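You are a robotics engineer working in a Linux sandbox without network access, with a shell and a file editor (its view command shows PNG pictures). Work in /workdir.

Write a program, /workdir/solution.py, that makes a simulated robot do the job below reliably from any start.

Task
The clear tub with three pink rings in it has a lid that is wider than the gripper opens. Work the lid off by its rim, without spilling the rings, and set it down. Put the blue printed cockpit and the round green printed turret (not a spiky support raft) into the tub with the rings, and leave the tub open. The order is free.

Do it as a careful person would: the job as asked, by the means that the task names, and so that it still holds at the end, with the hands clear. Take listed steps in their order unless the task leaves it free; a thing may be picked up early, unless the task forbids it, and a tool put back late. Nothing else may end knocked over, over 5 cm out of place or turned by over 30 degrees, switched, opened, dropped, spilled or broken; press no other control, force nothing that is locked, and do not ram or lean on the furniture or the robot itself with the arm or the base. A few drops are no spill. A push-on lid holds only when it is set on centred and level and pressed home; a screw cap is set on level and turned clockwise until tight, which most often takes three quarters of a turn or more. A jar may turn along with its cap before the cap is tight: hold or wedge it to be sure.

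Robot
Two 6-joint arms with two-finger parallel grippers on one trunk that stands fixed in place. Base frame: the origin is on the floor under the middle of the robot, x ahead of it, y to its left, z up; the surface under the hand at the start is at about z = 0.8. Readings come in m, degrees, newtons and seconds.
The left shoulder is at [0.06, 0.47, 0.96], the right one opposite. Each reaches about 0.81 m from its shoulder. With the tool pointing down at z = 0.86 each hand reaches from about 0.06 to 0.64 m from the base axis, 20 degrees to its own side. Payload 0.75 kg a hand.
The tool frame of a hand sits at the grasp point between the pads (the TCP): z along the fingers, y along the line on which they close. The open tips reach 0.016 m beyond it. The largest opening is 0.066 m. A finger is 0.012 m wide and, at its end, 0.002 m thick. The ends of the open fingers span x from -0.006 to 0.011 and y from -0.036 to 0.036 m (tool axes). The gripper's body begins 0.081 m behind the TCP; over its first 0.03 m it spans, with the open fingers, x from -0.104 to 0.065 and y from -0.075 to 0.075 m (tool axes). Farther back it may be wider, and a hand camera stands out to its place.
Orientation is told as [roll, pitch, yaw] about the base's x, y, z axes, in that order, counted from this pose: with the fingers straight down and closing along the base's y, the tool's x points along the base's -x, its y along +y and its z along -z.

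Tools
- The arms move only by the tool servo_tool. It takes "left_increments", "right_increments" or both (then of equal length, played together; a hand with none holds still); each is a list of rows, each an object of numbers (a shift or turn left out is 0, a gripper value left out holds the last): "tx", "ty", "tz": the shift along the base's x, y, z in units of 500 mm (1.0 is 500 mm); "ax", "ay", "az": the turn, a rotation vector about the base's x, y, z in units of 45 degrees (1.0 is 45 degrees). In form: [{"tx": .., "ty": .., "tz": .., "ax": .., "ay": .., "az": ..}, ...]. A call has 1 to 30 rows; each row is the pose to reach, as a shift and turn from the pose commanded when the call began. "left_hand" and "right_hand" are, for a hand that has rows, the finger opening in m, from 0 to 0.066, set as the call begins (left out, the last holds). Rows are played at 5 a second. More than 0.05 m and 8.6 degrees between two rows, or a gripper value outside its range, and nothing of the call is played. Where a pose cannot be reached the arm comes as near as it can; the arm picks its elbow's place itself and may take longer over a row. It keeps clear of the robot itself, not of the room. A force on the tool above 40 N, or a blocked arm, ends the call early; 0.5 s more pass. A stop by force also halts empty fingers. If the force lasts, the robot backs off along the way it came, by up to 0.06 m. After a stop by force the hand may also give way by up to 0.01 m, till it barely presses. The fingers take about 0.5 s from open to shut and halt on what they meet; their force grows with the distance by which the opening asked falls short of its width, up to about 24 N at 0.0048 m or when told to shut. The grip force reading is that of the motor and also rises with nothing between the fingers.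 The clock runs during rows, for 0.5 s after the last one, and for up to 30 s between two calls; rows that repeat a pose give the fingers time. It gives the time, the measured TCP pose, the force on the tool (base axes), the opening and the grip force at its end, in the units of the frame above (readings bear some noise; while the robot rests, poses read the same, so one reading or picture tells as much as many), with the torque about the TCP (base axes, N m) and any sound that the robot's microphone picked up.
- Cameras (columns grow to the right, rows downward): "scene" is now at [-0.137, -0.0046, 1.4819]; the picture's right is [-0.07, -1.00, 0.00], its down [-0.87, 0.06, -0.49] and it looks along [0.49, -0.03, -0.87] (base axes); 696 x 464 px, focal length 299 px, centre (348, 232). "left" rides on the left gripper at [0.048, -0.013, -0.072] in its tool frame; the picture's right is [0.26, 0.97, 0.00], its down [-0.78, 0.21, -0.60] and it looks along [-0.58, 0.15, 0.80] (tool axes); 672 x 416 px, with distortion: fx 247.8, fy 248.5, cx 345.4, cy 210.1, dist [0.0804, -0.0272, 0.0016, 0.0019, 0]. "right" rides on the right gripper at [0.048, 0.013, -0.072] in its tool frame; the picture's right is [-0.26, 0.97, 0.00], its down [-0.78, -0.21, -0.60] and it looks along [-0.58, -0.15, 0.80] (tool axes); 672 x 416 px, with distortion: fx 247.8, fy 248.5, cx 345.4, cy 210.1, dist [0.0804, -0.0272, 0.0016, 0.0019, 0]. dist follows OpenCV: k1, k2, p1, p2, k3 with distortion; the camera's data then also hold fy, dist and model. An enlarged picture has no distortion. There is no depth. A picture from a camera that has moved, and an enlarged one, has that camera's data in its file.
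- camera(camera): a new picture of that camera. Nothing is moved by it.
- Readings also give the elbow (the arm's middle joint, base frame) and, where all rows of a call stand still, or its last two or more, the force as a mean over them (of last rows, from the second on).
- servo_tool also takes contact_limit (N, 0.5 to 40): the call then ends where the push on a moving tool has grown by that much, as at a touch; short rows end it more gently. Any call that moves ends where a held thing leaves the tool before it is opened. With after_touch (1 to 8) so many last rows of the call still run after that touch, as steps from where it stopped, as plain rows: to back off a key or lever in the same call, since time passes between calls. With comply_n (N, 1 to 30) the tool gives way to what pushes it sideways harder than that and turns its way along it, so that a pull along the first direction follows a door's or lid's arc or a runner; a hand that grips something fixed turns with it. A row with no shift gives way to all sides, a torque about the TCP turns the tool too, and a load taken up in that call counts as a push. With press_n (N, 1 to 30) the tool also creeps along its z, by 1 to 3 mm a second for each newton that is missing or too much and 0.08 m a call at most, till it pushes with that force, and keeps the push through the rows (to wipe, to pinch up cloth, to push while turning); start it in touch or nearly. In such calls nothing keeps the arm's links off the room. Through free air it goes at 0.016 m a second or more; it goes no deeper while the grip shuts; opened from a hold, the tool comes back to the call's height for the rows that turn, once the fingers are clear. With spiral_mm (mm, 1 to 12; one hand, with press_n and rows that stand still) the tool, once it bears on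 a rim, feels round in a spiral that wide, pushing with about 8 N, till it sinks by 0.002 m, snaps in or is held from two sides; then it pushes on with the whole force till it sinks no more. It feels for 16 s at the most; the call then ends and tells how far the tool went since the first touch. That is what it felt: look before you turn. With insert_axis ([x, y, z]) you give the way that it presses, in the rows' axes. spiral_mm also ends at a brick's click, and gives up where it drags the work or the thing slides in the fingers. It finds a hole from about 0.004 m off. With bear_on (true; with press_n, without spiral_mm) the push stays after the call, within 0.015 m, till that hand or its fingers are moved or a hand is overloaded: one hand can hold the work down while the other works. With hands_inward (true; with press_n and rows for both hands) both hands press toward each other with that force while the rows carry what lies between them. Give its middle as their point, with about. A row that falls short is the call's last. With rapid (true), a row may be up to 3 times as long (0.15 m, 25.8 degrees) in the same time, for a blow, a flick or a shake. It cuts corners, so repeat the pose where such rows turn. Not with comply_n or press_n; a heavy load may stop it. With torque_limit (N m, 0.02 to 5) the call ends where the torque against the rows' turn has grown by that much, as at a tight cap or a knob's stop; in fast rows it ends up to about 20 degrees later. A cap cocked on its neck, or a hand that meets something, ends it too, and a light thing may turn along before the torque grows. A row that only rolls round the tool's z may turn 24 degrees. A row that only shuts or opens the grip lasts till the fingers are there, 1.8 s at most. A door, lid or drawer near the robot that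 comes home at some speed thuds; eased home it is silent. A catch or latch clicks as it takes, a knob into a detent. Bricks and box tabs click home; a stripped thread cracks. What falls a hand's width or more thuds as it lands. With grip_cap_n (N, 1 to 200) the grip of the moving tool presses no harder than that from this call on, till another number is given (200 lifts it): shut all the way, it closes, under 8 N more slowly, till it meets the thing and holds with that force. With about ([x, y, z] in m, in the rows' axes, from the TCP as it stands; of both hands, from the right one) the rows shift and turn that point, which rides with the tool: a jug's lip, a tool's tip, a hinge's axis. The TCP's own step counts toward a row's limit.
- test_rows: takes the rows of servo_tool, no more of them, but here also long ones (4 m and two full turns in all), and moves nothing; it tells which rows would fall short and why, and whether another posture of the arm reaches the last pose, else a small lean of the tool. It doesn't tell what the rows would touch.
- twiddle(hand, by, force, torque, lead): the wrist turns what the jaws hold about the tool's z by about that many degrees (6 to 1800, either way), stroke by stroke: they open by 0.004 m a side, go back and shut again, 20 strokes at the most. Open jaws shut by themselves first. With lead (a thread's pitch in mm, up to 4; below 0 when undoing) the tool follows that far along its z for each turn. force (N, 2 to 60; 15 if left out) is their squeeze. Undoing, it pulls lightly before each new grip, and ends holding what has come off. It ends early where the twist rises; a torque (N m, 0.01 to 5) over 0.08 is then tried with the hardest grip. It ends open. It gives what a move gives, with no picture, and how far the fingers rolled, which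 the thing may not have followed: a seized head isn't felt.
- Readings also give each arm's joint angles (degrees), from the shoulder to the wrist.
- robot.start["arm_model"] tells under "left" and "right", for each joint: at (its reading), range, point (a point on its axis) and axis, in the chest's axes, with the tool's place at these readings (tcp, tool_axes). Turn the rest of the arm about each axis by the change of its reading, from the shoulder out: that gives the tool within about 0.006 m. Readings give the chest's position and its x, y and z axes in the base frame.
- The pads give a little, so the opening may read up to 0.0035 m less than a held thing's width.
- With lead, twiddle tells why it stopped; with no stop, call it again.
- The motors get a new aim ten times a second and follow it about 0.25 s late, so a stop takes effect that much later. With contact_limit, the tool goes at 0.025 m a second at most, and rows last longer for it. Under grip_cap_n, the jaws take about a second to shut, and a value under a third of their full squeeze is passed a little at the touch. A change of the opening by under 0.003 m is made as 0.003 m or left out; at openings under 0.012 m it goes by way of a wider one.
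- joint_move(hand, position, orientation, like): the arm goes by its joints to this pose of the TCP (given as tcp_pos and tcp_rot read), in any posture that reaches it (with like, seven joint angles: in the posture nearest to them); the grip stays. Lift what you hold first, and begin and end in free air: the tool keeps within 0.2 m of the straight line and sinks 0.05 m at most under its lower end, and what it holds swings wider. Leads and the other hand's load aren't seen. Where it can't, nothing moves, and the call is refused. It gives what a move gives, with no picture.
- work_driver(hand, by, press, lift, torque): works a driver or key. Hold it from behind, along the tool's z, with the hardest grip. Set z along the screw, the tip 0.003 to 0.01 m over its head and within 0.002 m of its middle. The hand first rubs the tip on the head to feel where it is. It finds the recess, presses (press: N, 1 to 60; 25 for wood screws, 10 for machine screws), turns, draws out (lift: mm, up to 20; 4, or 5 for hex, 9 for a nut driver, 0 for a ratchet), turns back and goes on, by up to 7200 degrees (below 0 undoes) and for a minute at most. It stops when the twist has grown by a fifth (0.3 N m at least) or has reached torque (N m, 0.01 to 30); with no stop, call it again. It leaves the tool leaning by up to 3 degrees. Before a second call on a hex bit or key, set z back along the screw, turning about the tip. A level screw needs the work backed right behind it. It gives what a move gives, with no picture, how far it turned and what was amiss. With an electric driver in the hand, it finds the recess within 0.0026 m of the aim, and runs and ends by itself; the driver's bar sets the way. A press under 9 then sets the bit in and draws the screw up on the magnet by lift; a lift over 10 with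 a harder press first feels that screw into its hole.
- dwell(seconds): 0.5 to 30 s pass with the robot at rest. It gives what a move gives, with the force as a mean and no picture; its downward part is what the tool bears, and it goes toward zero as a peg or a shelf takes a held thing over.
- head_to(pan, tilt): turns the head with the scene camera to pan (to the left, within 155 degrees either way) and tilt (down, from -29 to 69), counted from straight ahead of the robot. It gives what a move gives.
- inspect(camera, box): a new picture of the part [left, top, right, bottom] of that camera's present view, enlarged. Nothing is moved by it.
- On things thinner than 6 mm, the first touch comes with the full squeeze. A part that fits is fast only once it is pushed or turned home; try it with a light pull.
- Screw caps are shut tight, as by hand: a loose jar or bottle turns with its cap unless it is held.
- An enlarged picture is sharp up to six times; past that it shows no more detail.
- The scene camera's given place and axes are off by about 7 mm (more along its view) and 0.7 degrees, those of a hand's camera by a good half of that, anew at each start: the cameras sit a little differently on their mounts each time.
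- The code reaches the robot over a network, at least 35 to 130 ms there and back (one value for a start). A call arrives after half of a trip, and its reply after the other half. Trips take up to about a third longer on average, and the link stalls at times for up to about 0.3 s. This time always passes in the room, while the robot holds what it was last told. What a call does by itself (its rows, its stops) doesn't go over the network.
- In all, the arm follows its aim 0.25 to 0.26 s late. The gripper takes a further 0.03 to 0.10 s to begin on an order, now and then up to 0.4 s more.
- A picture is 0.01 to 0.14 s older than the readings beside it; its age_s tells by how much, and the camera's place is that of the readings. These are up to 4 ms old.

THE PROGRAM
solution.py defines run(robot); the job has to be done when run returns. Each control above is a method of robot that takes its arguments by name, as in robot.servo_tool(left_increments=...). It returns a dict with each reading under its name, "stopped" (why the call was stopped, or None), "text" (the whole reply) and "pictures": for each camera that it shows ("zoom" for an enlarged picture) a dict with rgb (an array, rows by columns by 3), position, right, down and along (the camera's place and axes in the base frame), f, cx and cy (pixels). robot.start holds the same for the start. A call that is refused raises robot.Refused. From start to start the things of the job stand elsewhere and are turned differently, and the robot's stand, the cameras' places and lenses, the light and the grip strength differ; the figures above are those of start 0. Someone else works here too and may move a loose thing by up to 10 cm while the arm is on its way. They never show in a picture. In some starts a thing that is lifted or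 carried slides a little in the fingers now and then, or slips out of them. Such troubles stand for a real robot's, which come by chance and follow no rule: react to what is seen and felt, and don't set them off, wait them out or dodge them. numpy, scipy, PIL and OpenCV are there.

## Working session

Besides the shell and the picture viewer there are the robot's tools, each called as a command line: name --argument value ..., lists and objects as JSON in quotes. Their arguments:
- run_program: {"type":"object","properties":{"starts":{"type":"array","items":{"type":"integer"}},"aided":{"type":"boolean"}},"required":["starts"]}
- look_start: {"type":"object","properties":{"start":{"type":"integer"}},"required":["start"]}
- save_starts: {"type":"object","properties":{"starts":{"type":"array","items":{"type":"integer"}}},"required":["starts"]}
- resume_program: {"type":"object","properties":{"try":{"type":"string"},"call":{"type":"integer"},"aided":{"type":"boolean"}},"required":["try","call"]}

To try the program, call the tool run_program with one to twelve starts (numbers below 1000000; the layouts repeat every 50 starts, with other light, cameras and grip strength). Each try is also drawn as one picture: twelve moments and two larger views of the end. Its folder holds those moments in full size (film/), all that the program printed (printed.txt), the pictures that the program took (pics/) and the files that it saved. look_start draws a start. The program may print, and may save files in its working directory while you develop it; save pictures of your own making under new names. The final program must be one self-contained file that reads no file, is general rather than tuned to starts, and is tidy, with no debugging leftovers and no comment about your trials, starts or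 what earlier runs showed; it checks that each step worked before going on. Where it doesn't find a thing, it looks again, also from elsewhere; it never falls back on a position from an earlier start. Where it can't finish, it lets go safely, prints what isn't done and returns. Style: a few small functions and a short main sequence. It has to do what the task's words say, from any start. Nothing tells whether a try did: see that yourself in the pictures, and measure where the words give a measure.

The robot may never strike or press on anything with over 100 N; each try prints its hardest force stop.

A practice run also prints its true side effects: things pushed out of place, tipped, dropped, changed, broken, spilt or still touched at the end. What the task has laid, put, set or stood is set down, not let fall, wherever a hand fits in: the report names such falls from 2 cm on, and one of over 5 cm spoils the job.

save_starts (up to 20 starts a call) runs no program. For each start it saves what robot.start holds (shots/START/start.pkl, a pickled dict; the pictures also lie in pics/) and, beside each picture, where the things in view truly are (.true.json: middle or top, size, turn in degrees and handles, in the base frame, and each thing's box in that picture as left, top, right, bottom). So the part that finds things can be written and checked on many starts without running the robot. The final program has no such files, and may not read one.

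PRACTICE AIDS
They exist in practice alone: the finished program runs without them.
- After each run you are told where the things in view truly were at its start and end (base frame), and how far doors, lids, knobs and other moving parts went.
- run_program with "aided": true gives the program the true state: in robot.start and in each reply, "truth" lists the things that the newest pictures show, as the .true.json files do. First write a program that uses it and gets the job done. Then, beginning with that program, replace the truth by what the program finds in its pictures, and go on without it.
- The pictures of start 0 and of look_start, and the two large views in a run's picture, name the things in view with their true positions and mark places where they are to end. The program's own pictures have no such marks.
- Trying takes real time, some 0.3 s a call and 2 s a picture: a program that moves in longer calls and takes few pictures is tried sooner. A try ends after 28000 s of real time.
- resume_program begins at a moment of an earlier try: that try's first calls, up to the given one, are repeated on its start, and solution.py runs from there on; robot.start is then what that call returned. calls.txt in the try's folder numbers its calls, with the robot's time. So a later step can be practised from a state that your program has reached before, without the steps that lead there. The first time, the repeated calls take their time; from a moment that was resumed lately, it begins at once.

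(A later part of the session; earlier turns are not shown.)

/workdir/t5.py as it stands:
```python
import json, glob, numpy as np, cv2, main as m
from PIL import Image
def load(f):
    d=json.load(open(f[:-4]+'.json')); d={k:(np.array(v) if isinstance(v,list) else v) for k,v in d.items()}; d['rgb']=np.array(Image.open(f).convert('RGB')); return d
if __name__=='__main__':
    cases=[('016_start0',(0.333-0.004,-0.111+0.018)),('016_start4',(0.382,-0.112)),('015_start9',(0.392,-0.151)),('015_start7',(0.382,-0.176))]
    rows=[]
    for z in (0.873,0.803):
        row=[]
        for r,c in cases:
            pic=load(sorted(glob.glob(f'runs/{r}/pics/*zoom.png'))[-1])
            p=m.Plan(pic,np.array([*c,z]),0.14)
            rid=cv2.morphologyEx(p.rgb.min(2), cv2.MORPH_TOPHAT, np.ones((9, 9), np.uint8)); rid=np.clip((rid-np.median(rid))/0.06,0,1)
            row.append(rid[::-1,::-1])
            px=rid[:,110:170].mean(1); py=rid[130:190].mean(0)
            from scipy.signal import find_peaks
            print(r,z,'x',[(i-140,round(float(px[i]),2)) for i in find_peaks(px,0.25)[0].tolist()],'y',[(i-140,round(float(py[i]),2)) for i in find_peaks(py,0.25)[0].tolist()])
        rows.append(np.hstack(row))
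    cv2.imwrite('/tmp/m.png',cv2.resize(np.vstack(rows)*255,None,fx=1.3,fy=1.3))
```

View /tmp/a.png

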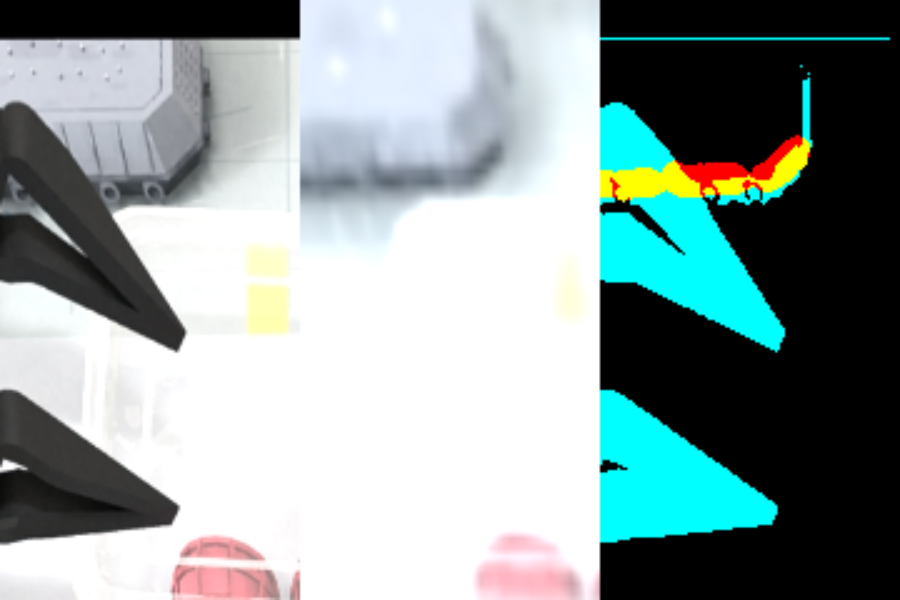

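```bash
cd /workdir && wc -l main.py && cat main.py
```

```text
849 main.py
"""Work the lid off the clear tub, set it down, and put the cockpit and the turret in."""
import itertools
import math
import re
from collections import namedtuple

import cv2
import numpy as np
from scipy.spatial.transform import Rotation

TABLE = 0.8
PIXEL = 0.001                       # metres per pixel of a plan view
UP = np.array([0.0, 0.0, 1.0])
TOOL_DOWN = np.diag([-1.0, 1.0, -1.0])
TIP = 0.016                         # the fingertips reach this far beyond the TCP
CORNER = 0.008                      # and this far toward the hand's camera
OPEN = 0.066
CLAMP = 16                          # newtons on the tub's wall while the lid is pried
SAG = 0.002                         # the fingertips hang about this much lower than they read
WRIST = 0.2                         # from the TCP to the wrist's centre
REACH, CHEST = 0.585, 0.265         # the wrist keeps within this of the shoulder, and this far ahead

# Half sizes in the tub's axes: x across it, away from the robot, and y along it, to the left.
LID, TUB = np.array([0.085, 0.1025]), np.array([0.077, 0.0945])
WALL = 0.091                        # the end walls, half-way up
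RIM, LID_TOP = TABLE + 0.072, TABLE + 0.075
# The bright lines of each: half sizes, corner radius and depth below the top.
LID_LINES = [(0.0835, 0.101, 0.018, 0), (0.0587, 0.0765, 0.006, 0)]
TUB_LINES = [(0.0795, 0.097, 0.016, 0.003), (0.064, 0.082, 0.008, 0.073)]

# Seen from any side: hue, area of the outline and least radius of a disc within it, and the height of its middle.
Part = namedtuple("Part", "name hue area core waist width round")
PARTS = [Part("blue cockpit", 221, (0.0006, 0.0026), 0.012, 0.01, 0.032, False),
         Part("green turret", 156, (0.0004, 0.0018), 0.0135, 0.006, 0.038, True)]
PINK = 351

Seen = namedtuple("Seen", "pos yaw score")
Tub = namedtuple("Tub", "pos yaw score covered")
Grasp = namedtuple("Grasp", "score arm part seen rot")


class Unfinished(Exception):
    """The job cannot be carried on."""


# ---------------------------------------------------------------- geometry

def turn(axis, degrees):
    return Rotation.from_rotvec(np.radians(degrees) * np.asarray(axis, float)).as_matrix()


def bearing(vector):
    return math.degrees(math.atan2(vector[1], vector[0]))


def wrap(degrees, period=360):
    return (degrees + period / 2) % period - period / 2


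def on_tub(tub, x, y, z):
    """The base-frame point at x, y in the tub's axes and at height z."""
    return np.append(tub.pos[:2], z) + turn(UP, tub.yaw) @ [x, y, 0]


def rounded_box(x, y, radius):
    """Points along the outline of a box with the given half sizes."""
    angles = np.radians(np.arange(5, 360, 10))
    rays = np.column_stack([np.cos(angles), np.sin(angles)])
    return np.sign(rays) * [x - radius, y - radius] + radius * rays


# ---------------------------------------------------------------- arms

class Arm:
    def __init__(self, robot, side, sounds):
        self.robot, self.side, self.sounds = robot, side, sounds
        self.sign = 1 if side == "left" else -1
        self.shoulder = np.array([0.06, 0.47 * self.sign, 0.96])
        self.off, self.twist = np.zeros(3), 0.0     # where the level hand is seen and felt, less where it reads
        self.read(robot.start)
        self.mount = camera_error(robot.start["pictures"][side], self)

    def read(self, reply):
        self.pos = np.array(reply[self.side + "_tcp_pos"])
        self.rot = Rotation.from_euler("xyz", reply[self.side + "_tcp_rot"], degrees=True).as_matrix() @ TOOL_DOWN
        self.force = np.array(reply[self.side + "_contact_force"])
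        self.width = reply[self.side + "_grip_width"]
        self.holding = self.width > 0.005 and reply[self.side + "_grasp_force"] > 3

    def shift(self, by=(0, 0, 0), swing=(0, 0, 0), step=0.035, swing_step=7.5, hold=0, grip=None, **options):
        """One straight move, by a shift in metres and a rotation vector in degrees."""
        count = np.clip(math.ceil(max(np.linalg.norm(by) / step, np.linalg.norm(swing) / swing_step)), 1, 30 - hold)
        whole = np.append(np.divide(by, 0.5), np.divide(swing, 45))
        rows = [dict(zip(("tx", "ty", "tz", "ax", "ay", "az"), (whole * min(i + 1, count) / count).tolist()))
                for i in range(count + hold)]
        if grip is not None:
            options[self.side + "_hand"] = float(grip)
        reply = self.robot.servo_tool(**{self.side + "_increments": rows}, **options)
        self.read(reply)
        self.sounds += re.findall(r"pop|snap", " ".join(re.findall(r"heard:.*", reply["text"])))
        log(self, reply)  #DEV
        return reply

    def go(self, pos, rot=None, within=None, **options):
        """Move to a pose; with `within`, aim again until the soft joints have come that close."""
        rot = self.rot if rot is None else rot
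        for _ in range(1 if within is None else 5):
            swing = Rotation.from_matrix(rot @ self.rot.T).as_rotvec(degrees=True)
            stopped = self.shift(pos - self.pos, swing, **options)["stopped"]
            if stopped or within is None or np.linalg.norm(pos - self.pos) < within:
                return not stopped
        return np.linalg.norm(pos - self.pos) < 0.012

    def stride(self, pos, rot, length=0.012):
        """Move in short strides, aiming anew at each, so that the soft joints keep to the line."""
        for aim in np.linspace(self.pos, pos, 1 + math.ceil(np.linalg.norm(pos - self.pos) / length))[1:]:
            self.go(aim, rot)

    def touch(self, direction, rows=10, force=4):
        """Creep along a direction until the hand bears lightly on something."""
        self.shift(hold=rows, press_n=force, insert_axis=np.asarray(direction, float).tolist())

    def shut(self):
        """Close the fingers, again if a stop halts them. True if they hold something."""
        for _ in range(3):
            if not self.shift(grip=0.0, hold=2)["stopped"]:
                break
        return self.holding

    def tip(self, finger=0):
        """The end of one finger (-1 or 1 along the tool's y), or the middle between both."""
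        return self.pos + self.rot @ [0, finger * self.width / 2, TIP]

    def rise(self, height):
        """Lift the fingertips to a height over the bench, drawing the hand in where the arm is stretched."""
        inward = -turn(UP, bearing(self.pos - self.shoulder))[:, 0] * max(0.04 - self.slack(self.pos, self.rot), 0)
        if self.tip()[2] < TABLE + height:
            self.go(self.pos + inward + (TABLE + height - self.tip()[2]) * UP, within=0.012, step=0.02)

    def park(self):
        """Rise, then wait to the side, where the hand hides nothing on the bench."""
        place = np.array([0.28, 0.45 * self.sign, 1.06])
        if np.linalg.norm(self.pos - place) > 0.04:
            self.rise(0.16)
            self.go(place, TOOL_DOWN, grip=OPEN)

    def roll(self, pos, rot):
        """How far the hand is turned about its fingers from the arm's own plane."""
        return self.sign * wrap(bearing(-rot[:, 0]) - bearing(pos - self.shoulder))

    def slack(self, pos, rot):
        """How much farther the arm could stretch from a pose."""
        return REACH - np.linalg.norm((pos - WRIST * rot[:, 2] - self.shoulder)[:2])

    def reaches(self, pos, rot):
        wrist = pos - WRIST * rot[:, 2]
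        return 0 < self.slack(pos, rot) < 0.29 and wrist[0] > CHEST and -100 < self.roll(wrist, rot) < 145

    def lean(self, pos, degrees, aside=0):
        """The turn that leans the fingers away from the shoulder, or some degrees aside from that way."""
        return turn(turn(UP, bearing(pos - self.shoulder) + aside)[:, 1], -degrees)

    def spot(self, part, near, within):
        """The part in a new picture of the hand's camera, which judges sizes less surely than the head's."""
        picture = self.robot.camera(camera=self.side)["pictures"][self.side]
        picture = dict(picture, position=picture["position"] + self.rot @ self.mount)
        return spot_part(picture, part._replace(core=0.0105), near, within)


# ---------------------------------------------------------------- pictures

def project(picture, points):
    rays = np.asarray(points, float) - picture["position"]
    depth = np.maximum(rays @ picture["along"], 1e-3)
    a, b = rays @ picture["right"] / depth, rays @ picture["down"] / depth
    if picture.get("dist") is not None:
        k1, k2, p1, p2, k3 = picture["dist"]
        r2 = np.minimum(a * a + b * b, 3.0)
        radial = 1 + r2 * (k1 + r2 * (k2 + r2 * k3))
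        a, b = (a * radial + 2 * p1 * a * b + p2 * (r2 + 2 * a * a),
                b * radial + p1 * (r2 + 2 * b * b) + 2 * p2 * a * b)
    return picture["cx"] + picture["f"] * a, picture["cy"] + picture.get("fy", picture["f"]) * b


def reframed(picture, origin, axes):
    """The picture with its camera given in another frame."""
    turned = {name: picture[name] @ axes for name in ("right", "down", "along")}
    return dict(picture, position=(picture["position"] - origin) @ axes, **turned)


def disc(radius):
    size = 2 * round(radius / PIXEL) + 1
    return cv2.getStructuringElement(cv2.MORPH_ELLIPSE, (size, size))


class Plan:
    """A picture redrawn from straight above, true to scale at the height of `centre`.

    Rows run along the base's x and columns along its y. The bench is made white.
    """

    def __init__(self, picture, centre, half):
        self.centre, self.eye = np.asarray(centre), np.asarray(picture["position"])
        self.origin = self.centre[:2] - half
        shape = np.round(2 * np.ones(2) * half / PIXEL).astype(int)
        self.xy = self.origin + PIXEL * np.dstack(np.indices(shape))
        columns, rows = project(picture, np.dstack([self.xy, np.full(shape, centre[2])]))
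        rgb = np.asarray(picture["rgb"], np.float32)
        grey = rgb.mean(2)
        low, high = np.percentile(grey, [55, 92])
        rgb = cv2.GaussianBlur(rgb / np.median(rgb[(grey >= low) & (grey <= high)], axis=0), (0, 0), 0.7)
        self.rgb = cv2.remap(rgb, columns.astype(np.float32), rows.astype(np.float32), cv2.INTER_LINEAR)
        self.hue, self.saturation, self.value = cv2.split(cv2.cvtColor(self.rgb, cv2.COLOR_RGB2HSV))

    def cells(self, points):
        cells = np.round((np.asarray(points)[..., :2] - self.origin) / PIXEL).astype(int)
        return np.clip(cells, 0, np.array(self.value.shape) - 1)

    def coloured(self, hue, spread=16, saturation=(0.22, 0.72)):
        return ((np.abs(wrap(self.hue - hue)) < spread) & (self.value > 0.1)
                & (self.saturation > saturation[0]) & (self.saturation < saturation[1]))

    def blobs(self, mask, core=0.0):
        """The points of each patch of the mask, holes filled, less what is thinner than a disc of radius `core`."""
        solid = np.zeros(mask.shape, np.uint8)
        mask = cv2.morphologyEx(mask.astype(np.uint8), cv2.MORPH_CLOSE, disc(0.001))
        cv2.drawContours(solid, cv2.findContours(mask, cv2.RETR_EXTERNAL, cv2.CHAIN_APPROX_SIMPLE)[0], -1, 1, -1)
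        count, labels = cv2.connectedComponents(cv2.morphologyEx(solid, cv2.MORPH_OPEN, disc(core)))
        return [self.xy[labels == i] for i in range(1, count)]


def fit_lines(plan, lines, yaws):
    """Where the bright lines of a clear box lie best. The score is the share of them that shows."""
    ridges = cv2.morphologyEx(plan.rgb.min(2), cv2.MORPH_TOPHAT, np.ones((9, 9), np.uint8))
    ridges = np.clip((ridges - np.median(ridges)) / 0.06, 0, 1).astype(np.float32)
    eye, middle = plan.eye - plan.centre, 160

    def fit(yaw, scale=1.0):
        stencil = np.zeros((2 * middle + 1,) * 2, np.float32)
        for *size, depth in lines:
            outline = scale * rounded_box(*size) @ turn(UP, yaw)[:2, :2].T
            outline += (eye[:2] - outline) * depth / (eye[2] + depth)
            cv2.polylines(stencil, [np.round(outline[:, ::-1] / PIXEL + middle).astype(np.int32)], True, 1.0)
        stencil /= stencil.sum()
        stencil = cv2.GaussianBlur(stencil, (0, 0), 1.2) - cv2.GaussianBlur(stencil, (0, 0), 7)
        scores = cv2.filter2D(ridges, -1, stencil, borderType=cv2.BORDER_CONSTANT)
        cell = np.unravel_index(scores.argmax(), scores.shape)
        return Seen(np.append(plan.xy[cell], plan.centre[2]), yaw, scores[cell])

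    rough = max(map(fit, yaws), key=lambda seen: seen.score)
    return max((fit(rough.yaw + more, scale) for more in np.arange(-2, 2.1, 0.5) for scale in (0.98, 1, 1.02)),
               key=lambda seen: seen.score)


def spot_part(picture, part, near, within):
    """The bulkiest outline of the part's colour and size within some metres of a point."""
    near, eye = np.append(near[:2], near[2] + part.waist), np.asarray(picture["position"])
    facing = Rotation.align_vectors([eye - near], [UP])[0].as_matrix()
    plan, found = Plan(reframed(picture, near, facing), np.zeros(3), within + 0.04), []
    for points in plan.blobs(plan.coloured(part.hue), 0.006):
        mask = np.zeros(plan.value.shape, np.uint8)
        mask[tuple(plan.cells(points).T)] = 1
        radius = PIXEL * cv2.distanceTransform(np.pad(mask, 1), cv2.DIST_L2, 5).max()
        body = max(plan.blobs(mask, 0.8 * radius), key=len) @ facing[:, :2].T
        ray = near + body.mean(0) - eye
        scale, slant = (near - eye)[2] / ray[2], ray[:2] / ray[2]
        pos = eye + scale * ray - part.waist * UP
        away = np.linalg.norm((pos - near)[:2])
        print("      blob", part.name[:4], (pos - near)[:2].round(3), round(len(body) * scale ** 2), round(float(radius * scale), 4))  #DEV
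        if part.area[0] < len(body) * (scale * PIXEL) ** 2 < part.area[1] and scale * radius > part.core and away < within:
            spread = np.cov((body[:, :2] - body[:, 2:] * slant).T) - np.outer(slant, slant) * 0.0065 ** 2
            found.append(Seen(pos, bearing(np.linalg.eigh(spread)[1][:, 1]), scale * radius - 0.1 * away))
    return max(found, key=lambda seen: seen.score, default=None)


def spot_fingertips(plan, ahead, across, width):
    """The foremost corners of two dark fingers that stand `width` apart, in the order of `across`."""
    dark = (plan.value < 0.45) & (plan.saturation < 0.35) & (plan.value > 0)
    points, tips = np.vstack([np.empty((0, 2))] + [b for b in plan.blobs(dark) if len(b) > 80]), []
    while len(points) and len(tips) < 2:
        foremost = points[(points @ ahead).argmax()]
        near = np.abs((points - foremost) @ across) < 0.6 * width
        tips.append(points[near & ((foremost - points) @ ahead < 0.0015)].mean(0))
        points = points[~near]
    print("   tips", tips)  #DEV
    if len(tips) == 2 and abs(np.linalg.norm(tips[1] - tips[0]) - width) < 0.014:
        return sorted(tips, key=lambda tip: tip @ across)
    return None


def camera_error(picture, arm):
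    """Where a hand's camera sits less where it is said to, in the tool's axes, judged by its own fingertips."""
    plan = Plan(reframed(picture, arm.tip(), arm.rot), np.zeros(3), np.array([0.024, 0.055]))
< truncated lines 296-529 >
...(UP, tub.yaw)[:, 1], about=(right.tip(-1) - right.pos).tolist())
        back_off(right, tub)
    return refit(eyes, tub)


def pinch_pose(right, tub, x, y, z, dip):
    """The right hand's pose, jaws upright, with a rim at x, y, z deep between its fingers."""
    rot = turn(UP, tub.yaw - right.twist) @ turn([1, 0, 0], 90 - dip) @ TOOL_DOWN
    return on_tub(tub, x, y, z) - right.off - 0.008 * rot[:, 2], rot


def reach_rim(right, tub):
    """Slide the open jaws over the lid's rim until the lower finger meets the wall."""
    along = turn(UP, tub.yaw)[:, 1]
    pos, rot = pinch_pose(right, tub, 0, -LID[1] - 0.022, RIM + 0.002, 20)
    right.go(pos - 0.025 * along + 0.01 * UP, rot, grip=0.046)
    right.stride(pos, rot)
    right.stride(pos + 0.028 * along, rot, 0.01)
    right.touch(along, 8, 6)


def move_lid(right, tub, poses):
    """Take the rim through some poses. False if the lid is lost on the way."""
    for pose in poses:
        right.go(*pinch_pose(right, tub, *pose), step=0.015, swing_step=3)
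        peek(right, tub)  #DEV
        if right.width < 0.005:
            return False
    return True


def lift_lid(eyes, right, tub):
    """Pinch the rim, hinge the lid up, ease the grip so that the tub cannot hang on, and lift. True if it came alone."""
    eyes.look()
    rings = find_rings(eyes)
    if not (right.shut() and lid_loose(right)):
        return False
    right.go(right.pos + 0.032 * UP, step=0.01)
    right.shift(grip=0.018, hold=1)
    if not (right.shut() and move_lid(right, tub, [(0, -WALL, RIM + 0.06, 10), (0, -WALL, RIM + 0.085, 0)])):
        return False
    eyes.look()
    print("   rings", (find_rings(eyes) - rings).round(3))  #DEV
    if np.linalg.norm(find_rings(eyes) - rings) < 0.025:
        return True
    move_lid(right, tub, [(0, -WALL, RIM + 0.04, 10), (0, -WALL, RIM, 20)])
    return False


def set_lid_down(right, tub, place):
    """Lay the lid at a place in the tub's axes: its far edge first, then the near one on the lower finger."""
    x, y = place[0], place[1] - LID[1] + 0.008
    if move_lid(right, tub, [(x, y, RIM + 0.08, 0), (x, y + 0.004, TABLE + 0.08, 15), (x, y, TABLE + 0.055, 24)]):
        right.shift(grip=0.02, hold=1)
        move_lid(right, tub, [(x, y, TABLE + 0.035, 32), (x, y, TABLE + 0.02, 38)])


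def lid_place(clutter, tub):
    """The nearest bare stretch of bench to the right of the tub, in the tub's axes."""
    away = clutter.distance(clutter.things)
    grid = np.array(list(itertools.product(np.linspace(-1, 1, 15), repeat=2))) * LID

    def merit(place):
        points = tub.pos[:2] + (grid + place) @ turn(UP, tub.yaw)[:2, :2].T
        return min(away[tuple(clutter.plan.cells(points).T)].min(), 0.03) - 0.05 * np.linalg.norm(place)

    return max(itertools.product(np.arange(-0.12, 0.121, 0.01), np.arange(-0.23, -0.301, -0.01)), key=merit)


def take_lid_off(eyes, left, right, tub):
    """One go at the lid: the left hand backs the tub while the right one pries the rim up and takes hold of it."""
    place = lid_place(Clutter(eyes, tub), tub)
    print("   lid place", place)  #DEV
    if not feel_lid(eyes, left, right, tub):
        return
    flank(left, tub)
    flank(right, tub)
    if not stays(eyes, tub, 0.025):
        return
    tub = refit(eyes, tub)
    left.stride(*side_pose(tub, left, 0.025))
    left.stride(*side_pose(tub, left, -0.003))
    tub = loosen(eyes, right, tub)
    if lid_loose(right):
        reach_rim(right, tub)
    back_off(left, tub)
    left.park()
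    if lid_loose(right) and lift_lid(eyes, right, tub):
        set_lid_down(right, tub, place)
    right.shift(0.012 * UP - 0.04 * turn(UP, tub.yaw)[:, 1], step=0.008, grip=0.026)


def lid_on_bench(eyes, tub):
    near = on_tub(tub, 0, -0.26, TABLE + 0.011)
    lid = fit_lines(Plan(eyes.zoom(near, 0.22), near, 0.24), LID_LINES, np.arange(-90, 90, 4))
    print("   LID", lid.score, (lid.pos - near).round(3), lid.yaw)  #DEV
    return lid.score > 0.24


def open_tub(eyes, left, right):
    """Work at the lid until the tub is seen open. True if the lid is then seen lying flat beside it."""
    for _ in range(8):
        tub = survey(eyes, left, right)
        if lid_loose(right) and not tub.covered:
            return lid_on_bench(eyes, tub)
        take_lid_off(eyes, left, right, tub)
    raise Unfinished("the lid is still on, and the parts are not in the tub")


# ---------------------------------------------------------------- the parts

def hand_points(opening):
    """Points on the outside of the open hand and on its camera's line of sight, in the tool's axes."""
    half = [(x * (0.007 + 0.42 * min(back, 0.065)), opening / 2 + 0.003 + 0.39 * min(back, 0.065), TIP - back)
            for back in np.arange(0, 0.09, 0.01) for x in (-1, 0, 1)]
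    half += [(x, y, -0.08) for x, y in ((-0.104, 0), (-0.104, 0.045), (-0.07, 0.06), (-0.03, 0.075),
                                        (0.03, 0.075), (0.065, 0.035))]
    half += [(0.06, 0.025, -0.06), (0.04, 0.01, -0.05), (0.03, 0.01, -0.025)]
    return np.vstack([half, np.multiply(half, [1, -1, 1])])


def opening(part):
    return part.width + 0.022


def astride(part, pos, rot):
    """Where the TCP is when the open fingers stand on the bench to both sides of a part, a little past it if they lean."""
    rise = opening(part) / 2 * abs(rot[2, 1]) + max(-CORNER * rot[2, 0], 0.004 * rot[2, 0])
    return np.append(pos[:2] + rot[:2] @ [-0.005, 0, 0.008], TABLE + rise) - TIP * rot[:, 2]


def grasps(clutter, arm, part, seen):
    """The attitudes in which a hand reaches a part, scored by the room round it and by how upright it is."""
    layers, body = clutter.layers(part, seen.pos), hand_points(opening(part))
    swept = np.vstack([body - [0, 0, back] for back in (0, 0.02, 0.045)])
    outward = bearing(seen.pos - arm.shoulder)
    yaws = ([(outward + more, 0) for more in range(0, 360, 15)] if part.round
            else [(seen.yaw + flip + skew, skew) for flip in (0, 180) for skew in (0, -20, 20)])
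    leans = [(0, 0)] + list(itertools.product(range(4, 45, 4), range(0, 360, 45)))
    for (yaw, skew), (lean, aside) in itertools.product(yaws, leans):
        rot = arm.lean(seen.pos, lean, aside) @ turn(UP, yaw) @ TOOL_DOWN
        pos = astride(part, seen.pos, rot)
        if arm.reaches(pos, rot):
            points = pos + swept @ rot.T
            room = min(clutter.clearance(layers, points), points[swept[:, 2] < -0.04, 2].min() - TABLE - 0.012, 0.02)
            cost = (0.0005 * lean + 0.0004 * abs(skew) + 0.035 * abs(rot[2, 1]) + 0.00001 * abs(arm.roll(pos, rot))
                    + 0.3 * max(0.03 - arm.slack(pos, rot), 0))
            yield Grasp(room - cost, arm, part, seen, rot)


def tries(history, grasp):
    return [old for old in history if old.arm is grasp.arm and old.part is grasp.part]


def best_grasp(clutter, arms, found, history):
    """The best grasp of all. The left hand, which cannot reach into the tub, and what was tried before count less."""
    def merit(grasp):
        tried = tries(history, grasp)
        alike = sum(np.trace(old.rot.T @ grasp.rot) > 2.8 for old in tried)
        return grasp.score - 0.003 * alike - (0.012 + 0.02 * len(tried) if grasp.arm.side == "left" else 0)

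    options = [grasp for part, seen in found.items() for arm in arms for grasp in grasps(clutter, arm, part, seen)]
    if not options:
        raise Unfinished("I cannot reach the " + " or the ".join(part.name for part in found))
    return max(options, key=merit)


def home_in(eyes, grasp):
    """Close in on the part by the hand's camera. Returns the pose that straddles it, or None if it has been moved."""
    arm, part, seen, rot = grasp[1:]
    pos = astride(part, seen.pos, rot)
    arm.go(pos - 0.08 * rot[:, 2] + 0.07 * UP, rot, grip=opening(part))
    arm.go(pos - 0.08 * rot[:, 2], rot, within=0.01)
    now = spot_part(eyes.zoom(seen.pos, 0.13), part, seen.pos, 0.11)
    print("   head", None if now is None else (now.pos - seen.pos).round(3)[:2])  #DEV
    if now is not None and np.linalg.norm(now.pos - seen.pos) > 0.02:
        return None
    for within in (0.05, 0.025):
        before, seen = seen, arm.spot(part, np.append(seen.pos[:2], TABLE + SAG), within)
        print("   hand sees", seen, None if seen is None else (seen.pos - before.pos).round(4))  #DEV
        if seen is None:
            return None
        if not part.round:
            rot = turn(UP, wrap(seen.yaw - before.yaw, 180)) @ rot
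        rot = arm.lean(seen.pos, np.clip(-350 * arm.slack(astride(part, seen.pos, rot), rot), 0, 6)) @ rot
        pos = astride(part, seen.pos, rot)
        arm.go(pos + SAG * UP - 0.045 * rot[:, 2], rot, within=0.004)
    return pos, rot


def pick(arm, part, pos, rot, tolerance):
    """Feel for the bench, short of the part if the fingers lean, and correct by sight. True when the part is held."""
    aim = pos + SAG * UP - 0.02 * np.append(rot[:2, 2], 0)
    arm.go(aim + 0.015 * UP, rot, step=0.01)
    arm.go(aim + 0.008 * UP, rot)
    arm.touch(-UP, 10)
    for _ in range(3):
        felt = arm.pos[2] - pos[2]
        print("   touch", arm.side, (arm.pos - pos).round(4), round(felt, 4))  #DEV
        if felt > 0.016:
            return False
        seen = arm.spot(part, np.append(arm.tip()[:2], TABLE + felt), 0.04)
        miss = ((pos if seen is None else astride(part, seen.pos, arm.rot)) - arm.pos) * [1, 1, 0]
        print("   miss", None if seen is None else round(miss @ np.cross(rot[:, 1], UP), 4), round(miss @ rot[:, 1], 4))  #DEV
        if np.linalg.norm(miss) < 0.005:
            break
        arm.go(arm.pos + miss + 0.008 * UP, rot, within=0.004, step=0.008)
        arm.touch(-UP, 10)
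    arm.shift(0.007 * UP)
    held = arm.shut()
    print("   width", arm.width); peek(arm, 0)  #DEV
    return held and abs(arm.width - part.width) < tolerance


def upright(arm, place, yaw):
    """Fingers straight down, at the yaw or its opposite, whichever turns the wrist less."""
    return min((turn(UP, yaw + flip) @ TOOL_DOWN for flip in (0, 180)),
               key=lambda rot: abs(arm.roll(place, rot) - arm.roll(arm.pos, arm.rot) / 2))


def carry(arm, place, rot, heights):
    """Take the held part over a place, at one height of the fingertips after another. False if it is lost."""
    for height in heights:
        arm.go(np.append(place[:2], TABLE + TIP + height), rot, 0.005, step=0.02, swing_step=6)
        if arm.width < 0.015:
            return False
    return True


def let_go(arm):
    """Lower the held part until it bears, open the fingers and rise."""
    arm.touch(-UP, 12)
    print("   put", arm.side, round(arm.tip()[2] - TABLE, 4))  #DEV
    peek(arm, 0)  #DEV
    arm.shift(0.005 * UP, grip=min(arm.width + 0.014, OPEN), hold=2)
    arm.shift(0.1 * UP, step=0.02)


def relay_place(clutter, arms, grasp):
    """A bare place, well away from the bench's edge, that both hands reach."""
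    plan = clutter.plan
    others = clutter.distance(clutter.others(grasp.part, grasp.seen.pos))
    room = np.minimum(others + 0.01, clutter.distance(clutter.tub))
    left, right = (np.linalg.norm(plan.xy - arm.shoulder[:2], axis=2) for arm in arms)
    strain = 0.7 * np.maximum(right - REACH + 0.03, 0) + 5 * np.maximum(left - REACH + 0.03, 0) + 0.05 * right
    merit = np.minimum(room, 0.075) - 3 * np.maximum(0.045 - others, 0) - strain - (plan.xy[..., 0] < 0.28)
    return np.append(plan.xy[np.unravel_index(merit.argmax(), merit.shape)], TABLE)


def relay(clutter, arms, grasp, off):
    """Set the part that the left hand holds down where the right one can take it, carrying it low if the way is clear."""
    place = relay_place(clutter, arms, grasp)
    way = clutter.plan.cells(np.linspace(grasp.seen.pos, place, 20))
    height = 0.05 if clutter.distance(clutter.tub)[tuple(way.T)].min() > 0.065 else 0.1
    print("   relay", place.round(3)[:2], height)  #DEV
    grasp.arm.rise(height)
    if carry(grasp.arm, place + off, turn(UP, -65) @ TOOL_DOWN, (height, 0.022)):
        let_go(grasp.arm)


def tub_place(tub, taken):
    """A free place on the tub's floor behind the rings, in the tub's axes."""
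    return max([(0.024, y, 0) for y in (-0.027, 0.027)],
               key=lambda place: min((np.linalg.norm(on_tub(tub, *place)[:2] - xy) for xy in taken), default=0))


def put_in(eyes, right, tub, place, off):
    """Carry the held part over the rim, look where the tub stands by now, and set the part down in it."""
    right.rise(0.1)
    if carry(right, on_tub(tub, *place) + off, upright(right, tub.pos, tub.yaw), (0.1,)):
        was = tub  #DEV
        eyes.look()
        tub = find_tub(eyes) or tub
        print("   over tub", round(float(tub.score), 2), (tub.pos - was.pos).round(3)[:2], tub.yaw - was.yaw)  #DEV
        if carry(right, on_tub(tub, *place) + off, upright(right, tub.pos, tub.yaw), (0.1, 0.05, 0.024)):
            let_go(right)


def load_tub(eyes, left, right):
    """Move one part a round: into the tub with the right hand, or within its reach with the left."""
    history = []
    while True:
        tub = survey(eyes, left, right)
        loaded = in_tub(eyes, tub)
        missing = [part for part in PARTS if part not in loaded]
        if not missing:
            return
        if len(history) == 12:
            raise Unfinished("not in the tub: " + ", ".join(part.name for part in missing))
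        found = {part: eyes.search(lambda e: find_part(e, part), part.name) for part in missing}
        clutter = Clutter(eyes, tub)
        grasp = best_grasp(clutter, (left, right), found, history)
        tolerance = 0.006 + 0.003 * len(tries(history, grasp))
        history.append(grasp)
        print("   GRASP", grasp.arm.side, grasp.part.name, round(grasp.score, 4), grasp.seen.pos.round(3)[:2], round(np.degrees(np.arccos(min(1, -grasp.rot[2, 2])))), round(bearing(-grasp.rot[:, 0])))  #DEV
        pose = home_in(eyes, grasp)
        if pose is None or not pick(grasp.arm, grasp.part, *pose, tolerance):
            grasp.arm.shift(grip=opening(grasp.part), hold=2)
            continue
        off = grasp.arm.tip() - grasp.seen.pos
        if grasp.arm is left:
            relay(clutter, (left, right), grasp, off)
        else:
            put_in(eyes, right, tub, tub_place(tub, loaded.values()), off)


def run(robot):
    sounds = []
    left, right = Arm(robot, "left", sounds), Arm(robot, "right", sounds)
    try:
        eyes = Eyes(robot)
        lid_down = open_tub(eyes, left, right)
        load_tub(eyes, left, right)
        if not lid_down:
            raise Unfinished("both parts are in the open tub, but I do not see the lid lying flat on the bench")
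        print("Done: the lid is off and set down, and the cockpit and the turret are in the tub.")
    except (Unfinished, robot.Refused) as trouble:
        print("Not done:", trouble)
        for arm in (left, right):
            if arm.holding:
                arm.touch(-UP, 28)
                let_go(arm)
            arm.park()
```

```bash
cd /workdir && cat /tmp/q.py; cat dev.py; cat mk.sh; cat sum.sh; ls; ls runs | tail -20
```

```text
import sys; sys.path.insert(0,'/workdir')
import numpy as np, cv2, glob, main as m
from t5 import load
d='/workdir/runs/024_start63/pics/'
print(sorted(f[-13:-4] for f in glob.glob(d+'0*scene.png')))
out=[]
for sc,z,c in ((sorted(glob.glob(d+'0[34]*scene.png'))[-1],'057_zoom.png',(0.432,-0.099)),):
    mid=np.array([c[0]+0.04,c[1]-0.07,0.885])
    b,p=(m.Plan(load(f),mid,np.array([0.12,0.06])) for f in (sc,d+z))
    dark=(p.value<0.45)&(p.saturation<0.35)&(p.value>0); ig=cv2.erode(b.value,m.disc(0.003))<0.6
    out+= [np.clip(p.rgb[...,::-1],0,1),np.clip(b.rgb[...,::-1],0,1),np.dstack([dark&~ig,dark,ig])]
cv2.imwrite('/tmp/a.png',cv2.resize(np.hstack(out)[::-1]*255,None,fx=2.5,fy=2.5))


DEV = {"last": {}}
def log(arm, r):
    s = arm.side
    ex = [l for l in r["text"].split("\n") if not l.startswith(("left_", "right_", "chest", "head", "time")) and "joints allow" not in l and "stops so far" not in l]
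    print("#", s[0], r["time"], r[s + "_tcp_pos"], r[s + "_tcp_rot"], "F", r[s + "_contact_force"], "w", r[s + "_grip_width"], r[s + "_grasp_force"], "J", [round(j) for j in r[s + "_joint angles"]])
    for l in ex: print("   >>", r["time"], l[:230])
def truth(r):
    out = []
    for t in r.get("truth", []):
        if t["name"] in ("print tub", "print tub lid", "printed turret", "printed cockpit"):
            key = (t["name"], round(t["size"][0], 3)); val = (t["centre"], t["yaw"], t.get("tilt"))
            if DEV["last"].get(key) != val: out.append((t["name"][-7:], *val))
            DEV["last"][key] = val
    if out: print("      TRUE", out)
def peek(arm, tub):
    if "truth" in arm.robot.start:
        r = arm.robot.camera(camera="scene"); truth(r)
import builtins
def print(*a):
    with open("log.txt", "a") as f: builtins.print(*a, file=f)
    if str(a[0]).startswith(("Done", "Not done")): builtins.print(*a)
cat /workdir/main.py /workdir/dev.py > /workdir/solution.py
python - "$@" <<'PY'
import re,sys
for d in sys.argv[1:]:
    out=[d[4:]]
    for l in open(f'/workdir/runs/{d}/log.txt').read().split('\n'):
        t=re.sub(r'\s+',' ',l.strip()); t=re.sub(r'array\(|np.float\d+\(|Seen\(pos=','',t); t=re.sub(r'(\d\.\d{3})\d+',r'\1',t)
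        if t.startswith(('#','TRUE','A ','lid place','tips','now','part ','tub ','blob','clamped','in tub','CAL','relay')) or not t or 'out of reach' in t: continue
        if t.startswith('hand sees'): t='sees '+(t[t.rindex('['):] if '[' in t else 'NONE'); t=re.sub(r' -?0\.\d* ?\]',']',t)
        if t.startswith('touch'): t='t='+t.split()[-1]
        if t.startswith('popped'): t=' '.join(t.split()[:4])
        if t.startswith(('rings','LID')): t=re.sub(r'\[[^\[]*\]\), yaw.*score=','s=',t)
        if t.startswith('>>'): t=t[:110] if 'heard' not in t else t.split('heard:')[1]
        t=t.replace('GRASP','\n G').replace('right','r').replace('left','l').replace('green turret','tur').replace('blue cockpit','coc').replace('width ','w=')
        if t.startswith('Done'): t='DONE'
        out.append(t.replace('0.0','.0'))
    print(' '.join(out))
PY
base.py
dev.py
e1.py
e10.py
e2.py
e3.py
e4.py
e5.py
e6.py
e7.py
e8.py
e9.py
ik.py
last.sh
lid.sh
main.py
main_019.py
main_023.py
mk.sh
mont.py
pics
plot.py
pnp.py
runs
see.py
shots
show.sh
solution.py
start0
sum.sh
t1.py
t10.py
t11.py
t12.py
t13.py
t14.py
t15.py
t16.py
t17.py
t2.py
t3.py
t4.py
t5.py
t6.py
t7.py
t8.py
t9.py
tab.py
tab2.py
x1.py
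x2.py
x3.py
x4.py
023_start13
023_start3
023_start55
023_start57
023_start58
023_start59
023_start60
023_start63
023_start64
023_start67
023_start69
023_start8
024_start10
024_start108
024_start13
024_start58
024_start63
024_start8
025_start12
025_start66
```

```bash
cd /workdir && sed -n 292,532p main.py
```

```text
    """Where a hand's camera sits less where it is said to, in the tool's axes, judged by its own fingertips."""
    plan = Plan(reframed(picture, arm.tip(), arm.rot), np.zeros(3), np.array([0.024, 0.055]))
    tips = spot_fingertips(plan, [1, 0], [0, 1], arm.width + 0.005)
    if tips is None or abs(tips[1][0] - tips[0][0]) > 0.003:
        return np.zeros(3)
    return np.append([CORNER, 0] - np.mean(tips, 0), 0)


class Eyes:
    """The head camera."""

    def __init__(self, robot):
        self.robot = robot
        self.look(0)

    def look(self, pan=None):
        if pan is not None:
            self.robot.head_to(pan=pan, tilt=53)
        self.view = self.robot.camera(camera="scene")["pictures"]["scene"]

    def bench(self):
        return Plan(self.view, [0.42, 0, TABLE + 0.012], np.array([0.32, 0.72]))

    def zoom(self, centre, half):
        """An enlarged picture of what lies within `half` metres of a point."""
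        corners = np.asarray(centre) + half * np.array([[1, 1, 0], [1, -1, 0], [-1, 1, 0], [-1, -1, 0]])
        columns, rows = project(self.view, corners)
        height, width = self.view["rgb"].shape[:2]
        size = np.clip(max(np.ptp(columns) / width, np.ptp(rows) / height), 1 / 6, 1) * np.array([width, height])
        middle = np.array([columns.min() + columns.max(), rows.min() + rows.max()]) / 2
        corner = np.clip(middle - size / 2, 0, [width, height] - size)
        box = [int(v) for v in (*corner, *(corner + size))]
        reply = self.robot.inspect(camera="scene", box=box)
        truth(reply)  #DEV
        return reply["pictures"]["zoom"]

    def search(self, find, what):
        """Run a finder on a fresh picture, turning the head to other sides until it succeeds."""
        for pan in (None, 20, -20, 0):
            self.look(pan)
            found = find(self)
            if found is not None:
                return found
        raise Unfinished(f"I cannot see the {what}")


# ---------------------------------------------------------------- finding things

def fit_tub(picture, near, covered):
    plan = Plan(picture, np.append(near[:2], RIM + 0.002), 0.2)
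    return Tub(*fit_lines(plan, LID_LINES if covered else TUB_LINES, np.arange(-44, 45, 4)), covered)


def find_rings(eyes):
    bench = eyes.bench()
    pink = bench.coloured(PINK, 10, (0.18, 0.66)) & (bench.value > 0.5)
    density = cv2.blur(pink.astype(np.float32), (121, 121))
    return bench.xy[np.unravel_index(cv2.GaussianBlur(density, (0, 0), 20).argmax(), density.shape)]


def find_tub(eyes):
    """The outline that goes round the pink rings: the lid's, or that of the open tub."""
    rings = find_rings(eyes)
    picture = eyes.zoom(np.append(rings, RIM), 0.17)
    lid, bare = fit_tub(picture, rings, True), fit_tub(picture, rings, False)
    print("   tub", lid, bare)  #DEV
    fits = [lid, bare] if lid.score > min(bare.score + 0.025, 0.29) else [bare]
    return next((tub for tub in fits if tub.score > 0.16 and np.linalg.norm(tub.pos[:2] - rings) < 0.09), None)


def survey(eyes, left, right):
    """Take both hands out of the way and find the tub."""
    left.park()
    right.park()
    return eyes.search(find_tub, "tub")


def find_part(eyes, part):
    """Take a close look at each patch of the part's colour; the bulkiest that passes is the part."""
    bench = eyes.bench()
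    places = [np.append(b.mean(0), TABLE) for b in bench.blobs(bench.coloured(part.hue), 0.006)
              if len(b) * PIXEL ** 2 < 3 * part.area[1]]
    found = [spot_part(eyes.zoom(place, 0.07), part, place, 0.04) for place in places]
    print("   part", part.name, found)  #DEV
    return max(filter(None, found), key=lambda seen: seen.score, default=None)


def in_tub(eyes, tub):
    """The parts that lie in the open tub, each with its place."""
    floor = np.append(tub.pos[:2], TABLE + 0.018)
    plan = Plan(eyes.zoom(floor, 0.14), floor, 0.14)
    inside = (np.abs((plan.xy - floor[:2]) @ turn(UP, tub.yaw)[:2, :2]) < TUB).all(2)
    patches = {part: plan.xy[plan.coloured(part.hue, saturation=(0.15, 0.72)) & inside] for part in PARTS}
    print("   in tub", [len(p) for p in patches.values()])  #DEV
    return {part: points.mean(0) for part, points in patches.items() if len(points) * PIXEL ** 2 > 0.0004}


class Clutter:
    """What stands on the bench, as distance maps for low things, for the tub and for tall things."""

    def __init__(self, eyes, tub):
        self.plan = plan = eyes.bench()
        self.things = (plan.saturation > 0.25) | (plan.value < 0.55)
        self.tub = (np.abs((plan.xy - tub.pos[:2]) @ turn(UP, tub.yaw)[:2, :2]) < TUB + 0.003).all(2)

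    def distance(self, mask):
        """The signed distance from the mask, in metres."""
        mask = mask.astype(np.uint8)
        return PIXEL * (cv2.distanceTransform(1 - mask, cv2.DIST_L2, 5) - cv2.distanceTransform(mask, cv2.DIST_L2, 5))

    def others(self, part, pos):
        """The things other than the part that lies at pos."""
        own = self.plan.coloured(part.hue) & (np.linalg.norm(self.plan.xy - pos[:2], axis=2) < 0.038)
        return self.things & (cv2.dilate(own.astype(np.uint8), disc(0.008)) == 0)

    def layers(self, part, pos):
        """Distance maps with their heights. Whatever is bulky and stands behind the part counts as tall."""
        low = self.others(part, pos)
        joined = cv2.morphologyEx(low.astype(np.uint8), cv2.MORPH_CLOSE, disc(0.005))
        tall = cv2.dilate(cv2.erode(joined, np.ones((81, 81), np.uint8)), np.ones((57, 57), np.uint8))
        tall &= self.plan.xy[..., 0] > pos[0]
        return [(self.distance(low), 0.032), (self.distance(self.tub), 0.075), (self.distance(tall), 0.15)]

    def clearance(self, layers, points):
        rows, columns = self.plan.cells(points).T
        return min(np.maximum(away[rows, columns], points[:, 2] - TABLE - height).min() for away, height in layers)


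# ---------------------------------------------------------------- the lid

def side_pose(tub, arm, gap, toe=0, height=0.036, x=None):
    """The pose of an open hand that points at its end wall from `gap` away, jaws level, their middle at x.

    The left hand faces the wall with both fingertips; the right one leads with its far fingertip by `toe` degrees.
    """
    dip, middle = (38, 0.017) if arm.side == "left" else (30, -0.016)
    rot = turn(UP, tub.yaw - 90 * arm.sign + toe - arm.twist) @ turn([0, 1, 0], dip - 90) @ TOOL_DOWN
    back = gap + OPEN / 2 * math.sin(math.radians(toe))
    tips = on_tub(tub, middle if x is None else x, arm.sign * (WALL + back), TABLE + height)
    return tips - arm.off - TIP * rot[:, 2], rot


def calibrate(pictures, tub, arm):
    """Compare the readings of a hand that rests on the lid with where its fingertips are. False if they don't show."""
    middle = on_tub(tub, 0, arm.sign * 0.07, LID_TOP + 0.01)
    before, plan = (Plan(picture, middle, np.array([0.09, 0.05])) for picture in pictures)
    plan.value[cv2.erode(before.value, disc(0.003)) < 0.6] = 1      # what was dark already is no finger
    tips = spot_fingertips(plan, np.cross(arm.rot[:, 1], UP)[:2], arm.rot[:2, 1], arm.width)
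    if tips is None:
        return False
    corner = 0.006 * arm.rot[:, 0]
    arm.off = np.append(np.mean(tips, 0) - (arm.tip() - corner)[:2], LID_TOP - (arm.tip() + corner)[2])
    arm.twist = wrap(bearing(tips[1] - tips[0]) - bearing(arm.rot[:, 1]))
    print("   CAL", arm.side, arm.off.round(4), round(arm.twist, 1), round(np.linalg.norm(tips[1] - tips[0]) - arm.width, 4))  #DEV
    return True


def refit(eyes, tub):
    return fit_tub(eyes.zoom(tub.pos, 0.17), tub.pos, True)


def stays(eyes, tub, within=0.008):
    now = refit(eyes, tub)
    print("   now", now)  #DEV
    return now.score > 0.2 and np.linalg.norm(now.pos - tub.pos) < within


def feel_lid(eyes, left, right, tub):
    """Rest both hands on the lid to learn how far off their readings are. False if that fails or the tub has moved."""
    for arm, opening in ((left, 0.056), (right, OPEN)):
        arm.go(*side_pose(tub, arm, 0.02, height=0.17, x=0.01), grip=opening)
        arm.go(*side_pose(tub, arm, 0.0, height=0.135, x=0.01))
    if not stays(eyes, tub):
        return False
    for arm in (left, right):
        arm.stride(*side_pose(tub, arm, -0.02, height=0.105, x=0.01), 0.02)
        arm.touch(-UP, 14)
    pictures = eyes.view, eyes.zoom(tub.pos, 0.15)
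    return stays(eyes, tub, 0.015) and calibrate(pictures, tub, left) and calibrate(pictures, tub, right)


def flank(arm, tub):
    """Take a hand from the top of the lid down beside the end wall."""
    arm.shift(0.035 * UP)
    for gap, height in ((0.075, 0.11), (0.075, 0.06)):
        arm.go(*side_pose(tub, arm, gap, height=height))


def lid_loose(arm):
    """The lid pops as it comes loose, and snaps if it takes again."""
    return arm.sounds[-1:] == ["pop"]


def squeeze(right, tub, swing=(0, 0, 0)):
    """Keep the right hand's far fingertip pressed on the wall while the hand turns about it."""
    along = turn(UP, tub.yaw)[:, 1]
    right.shift(along * np.clip(0.0006 * (CLAMP + 2 + right.force @ along), -0.003, 0.004), swing,
                swing_step=2, about=(right.tip(-1) - right.pos).tolist())
    return -right.force @ along


def clamp(eyes, right, tub, toe):
    """Push the tub against the left fingertips with one of the right ones. Returns the tub as it then stands."""
    right.stride(*side_pose(tub, right, 0.028, toe))
    right.stride(*side_pose(tub, right, 0.012, toe))
    right.touch(turn(UP, tub.yaw)[:, 1], 12)
    for _ in range(10):
        if lid_loose(right) or squeeze(right, tub) > CLAMP:
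            break
    return refit(eyes, tub)


def pry(right, tub, toe):
    """Roll the right hand about its far fingertip, which holds the wall down, so that the near one lifts the rim."""
    squeeze(right, tub, Rotation.from_matrix(side_pose(tub, right, 0, toe)[1] @ right.rot.T).as_rotvec(degrees=True))
    for _ in range(10):
        if lid_loose(right) or (right.tip(1) + right.off)[2] > RIM - 0.004:
            return
        squeeze(right, tub, 3.5 * turn(UP, tub.yaw)[:, 1])
        print("   A", (right.tip(-1) + right.off).round(4), "B", (right.tip(1) + right.off).round(4))  #DEV


def back_off(arm, tub):
    arm.shift(arm.sign * 0.045 * turn(UP, tub.yaw)[:, 1], step=0.012)


def loosen(eyes, right, tub):
    """Pry at the lid's right end, at one angle after another, until it stays loose. Returns the tub."""
    for toe in (4.5, 1.5, 7.5, -1.5):
        if lid_loose(right):
            break
        right.go(*side_pose(tub, right, 0.05, toe))
        tub = clamp(eyes, right, tub, toe)
        pry(right, tub, toe)
        print("   popped", lid_loose(right), "toe", toe, "A", (right.tip(-1) + right.off).round(4), "B", (right.tip(1) + right.off).round(4))  #DEV
        right.shift(swing=-8 * turn(UP, tub.yaw)[:, 1], about=(right.tip(-1) - right.pos).tolist())
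        back_off(right, tub)
    return refit(eyes, tub)


def pinch_pose(right, tub, x, y, z, dip):
```

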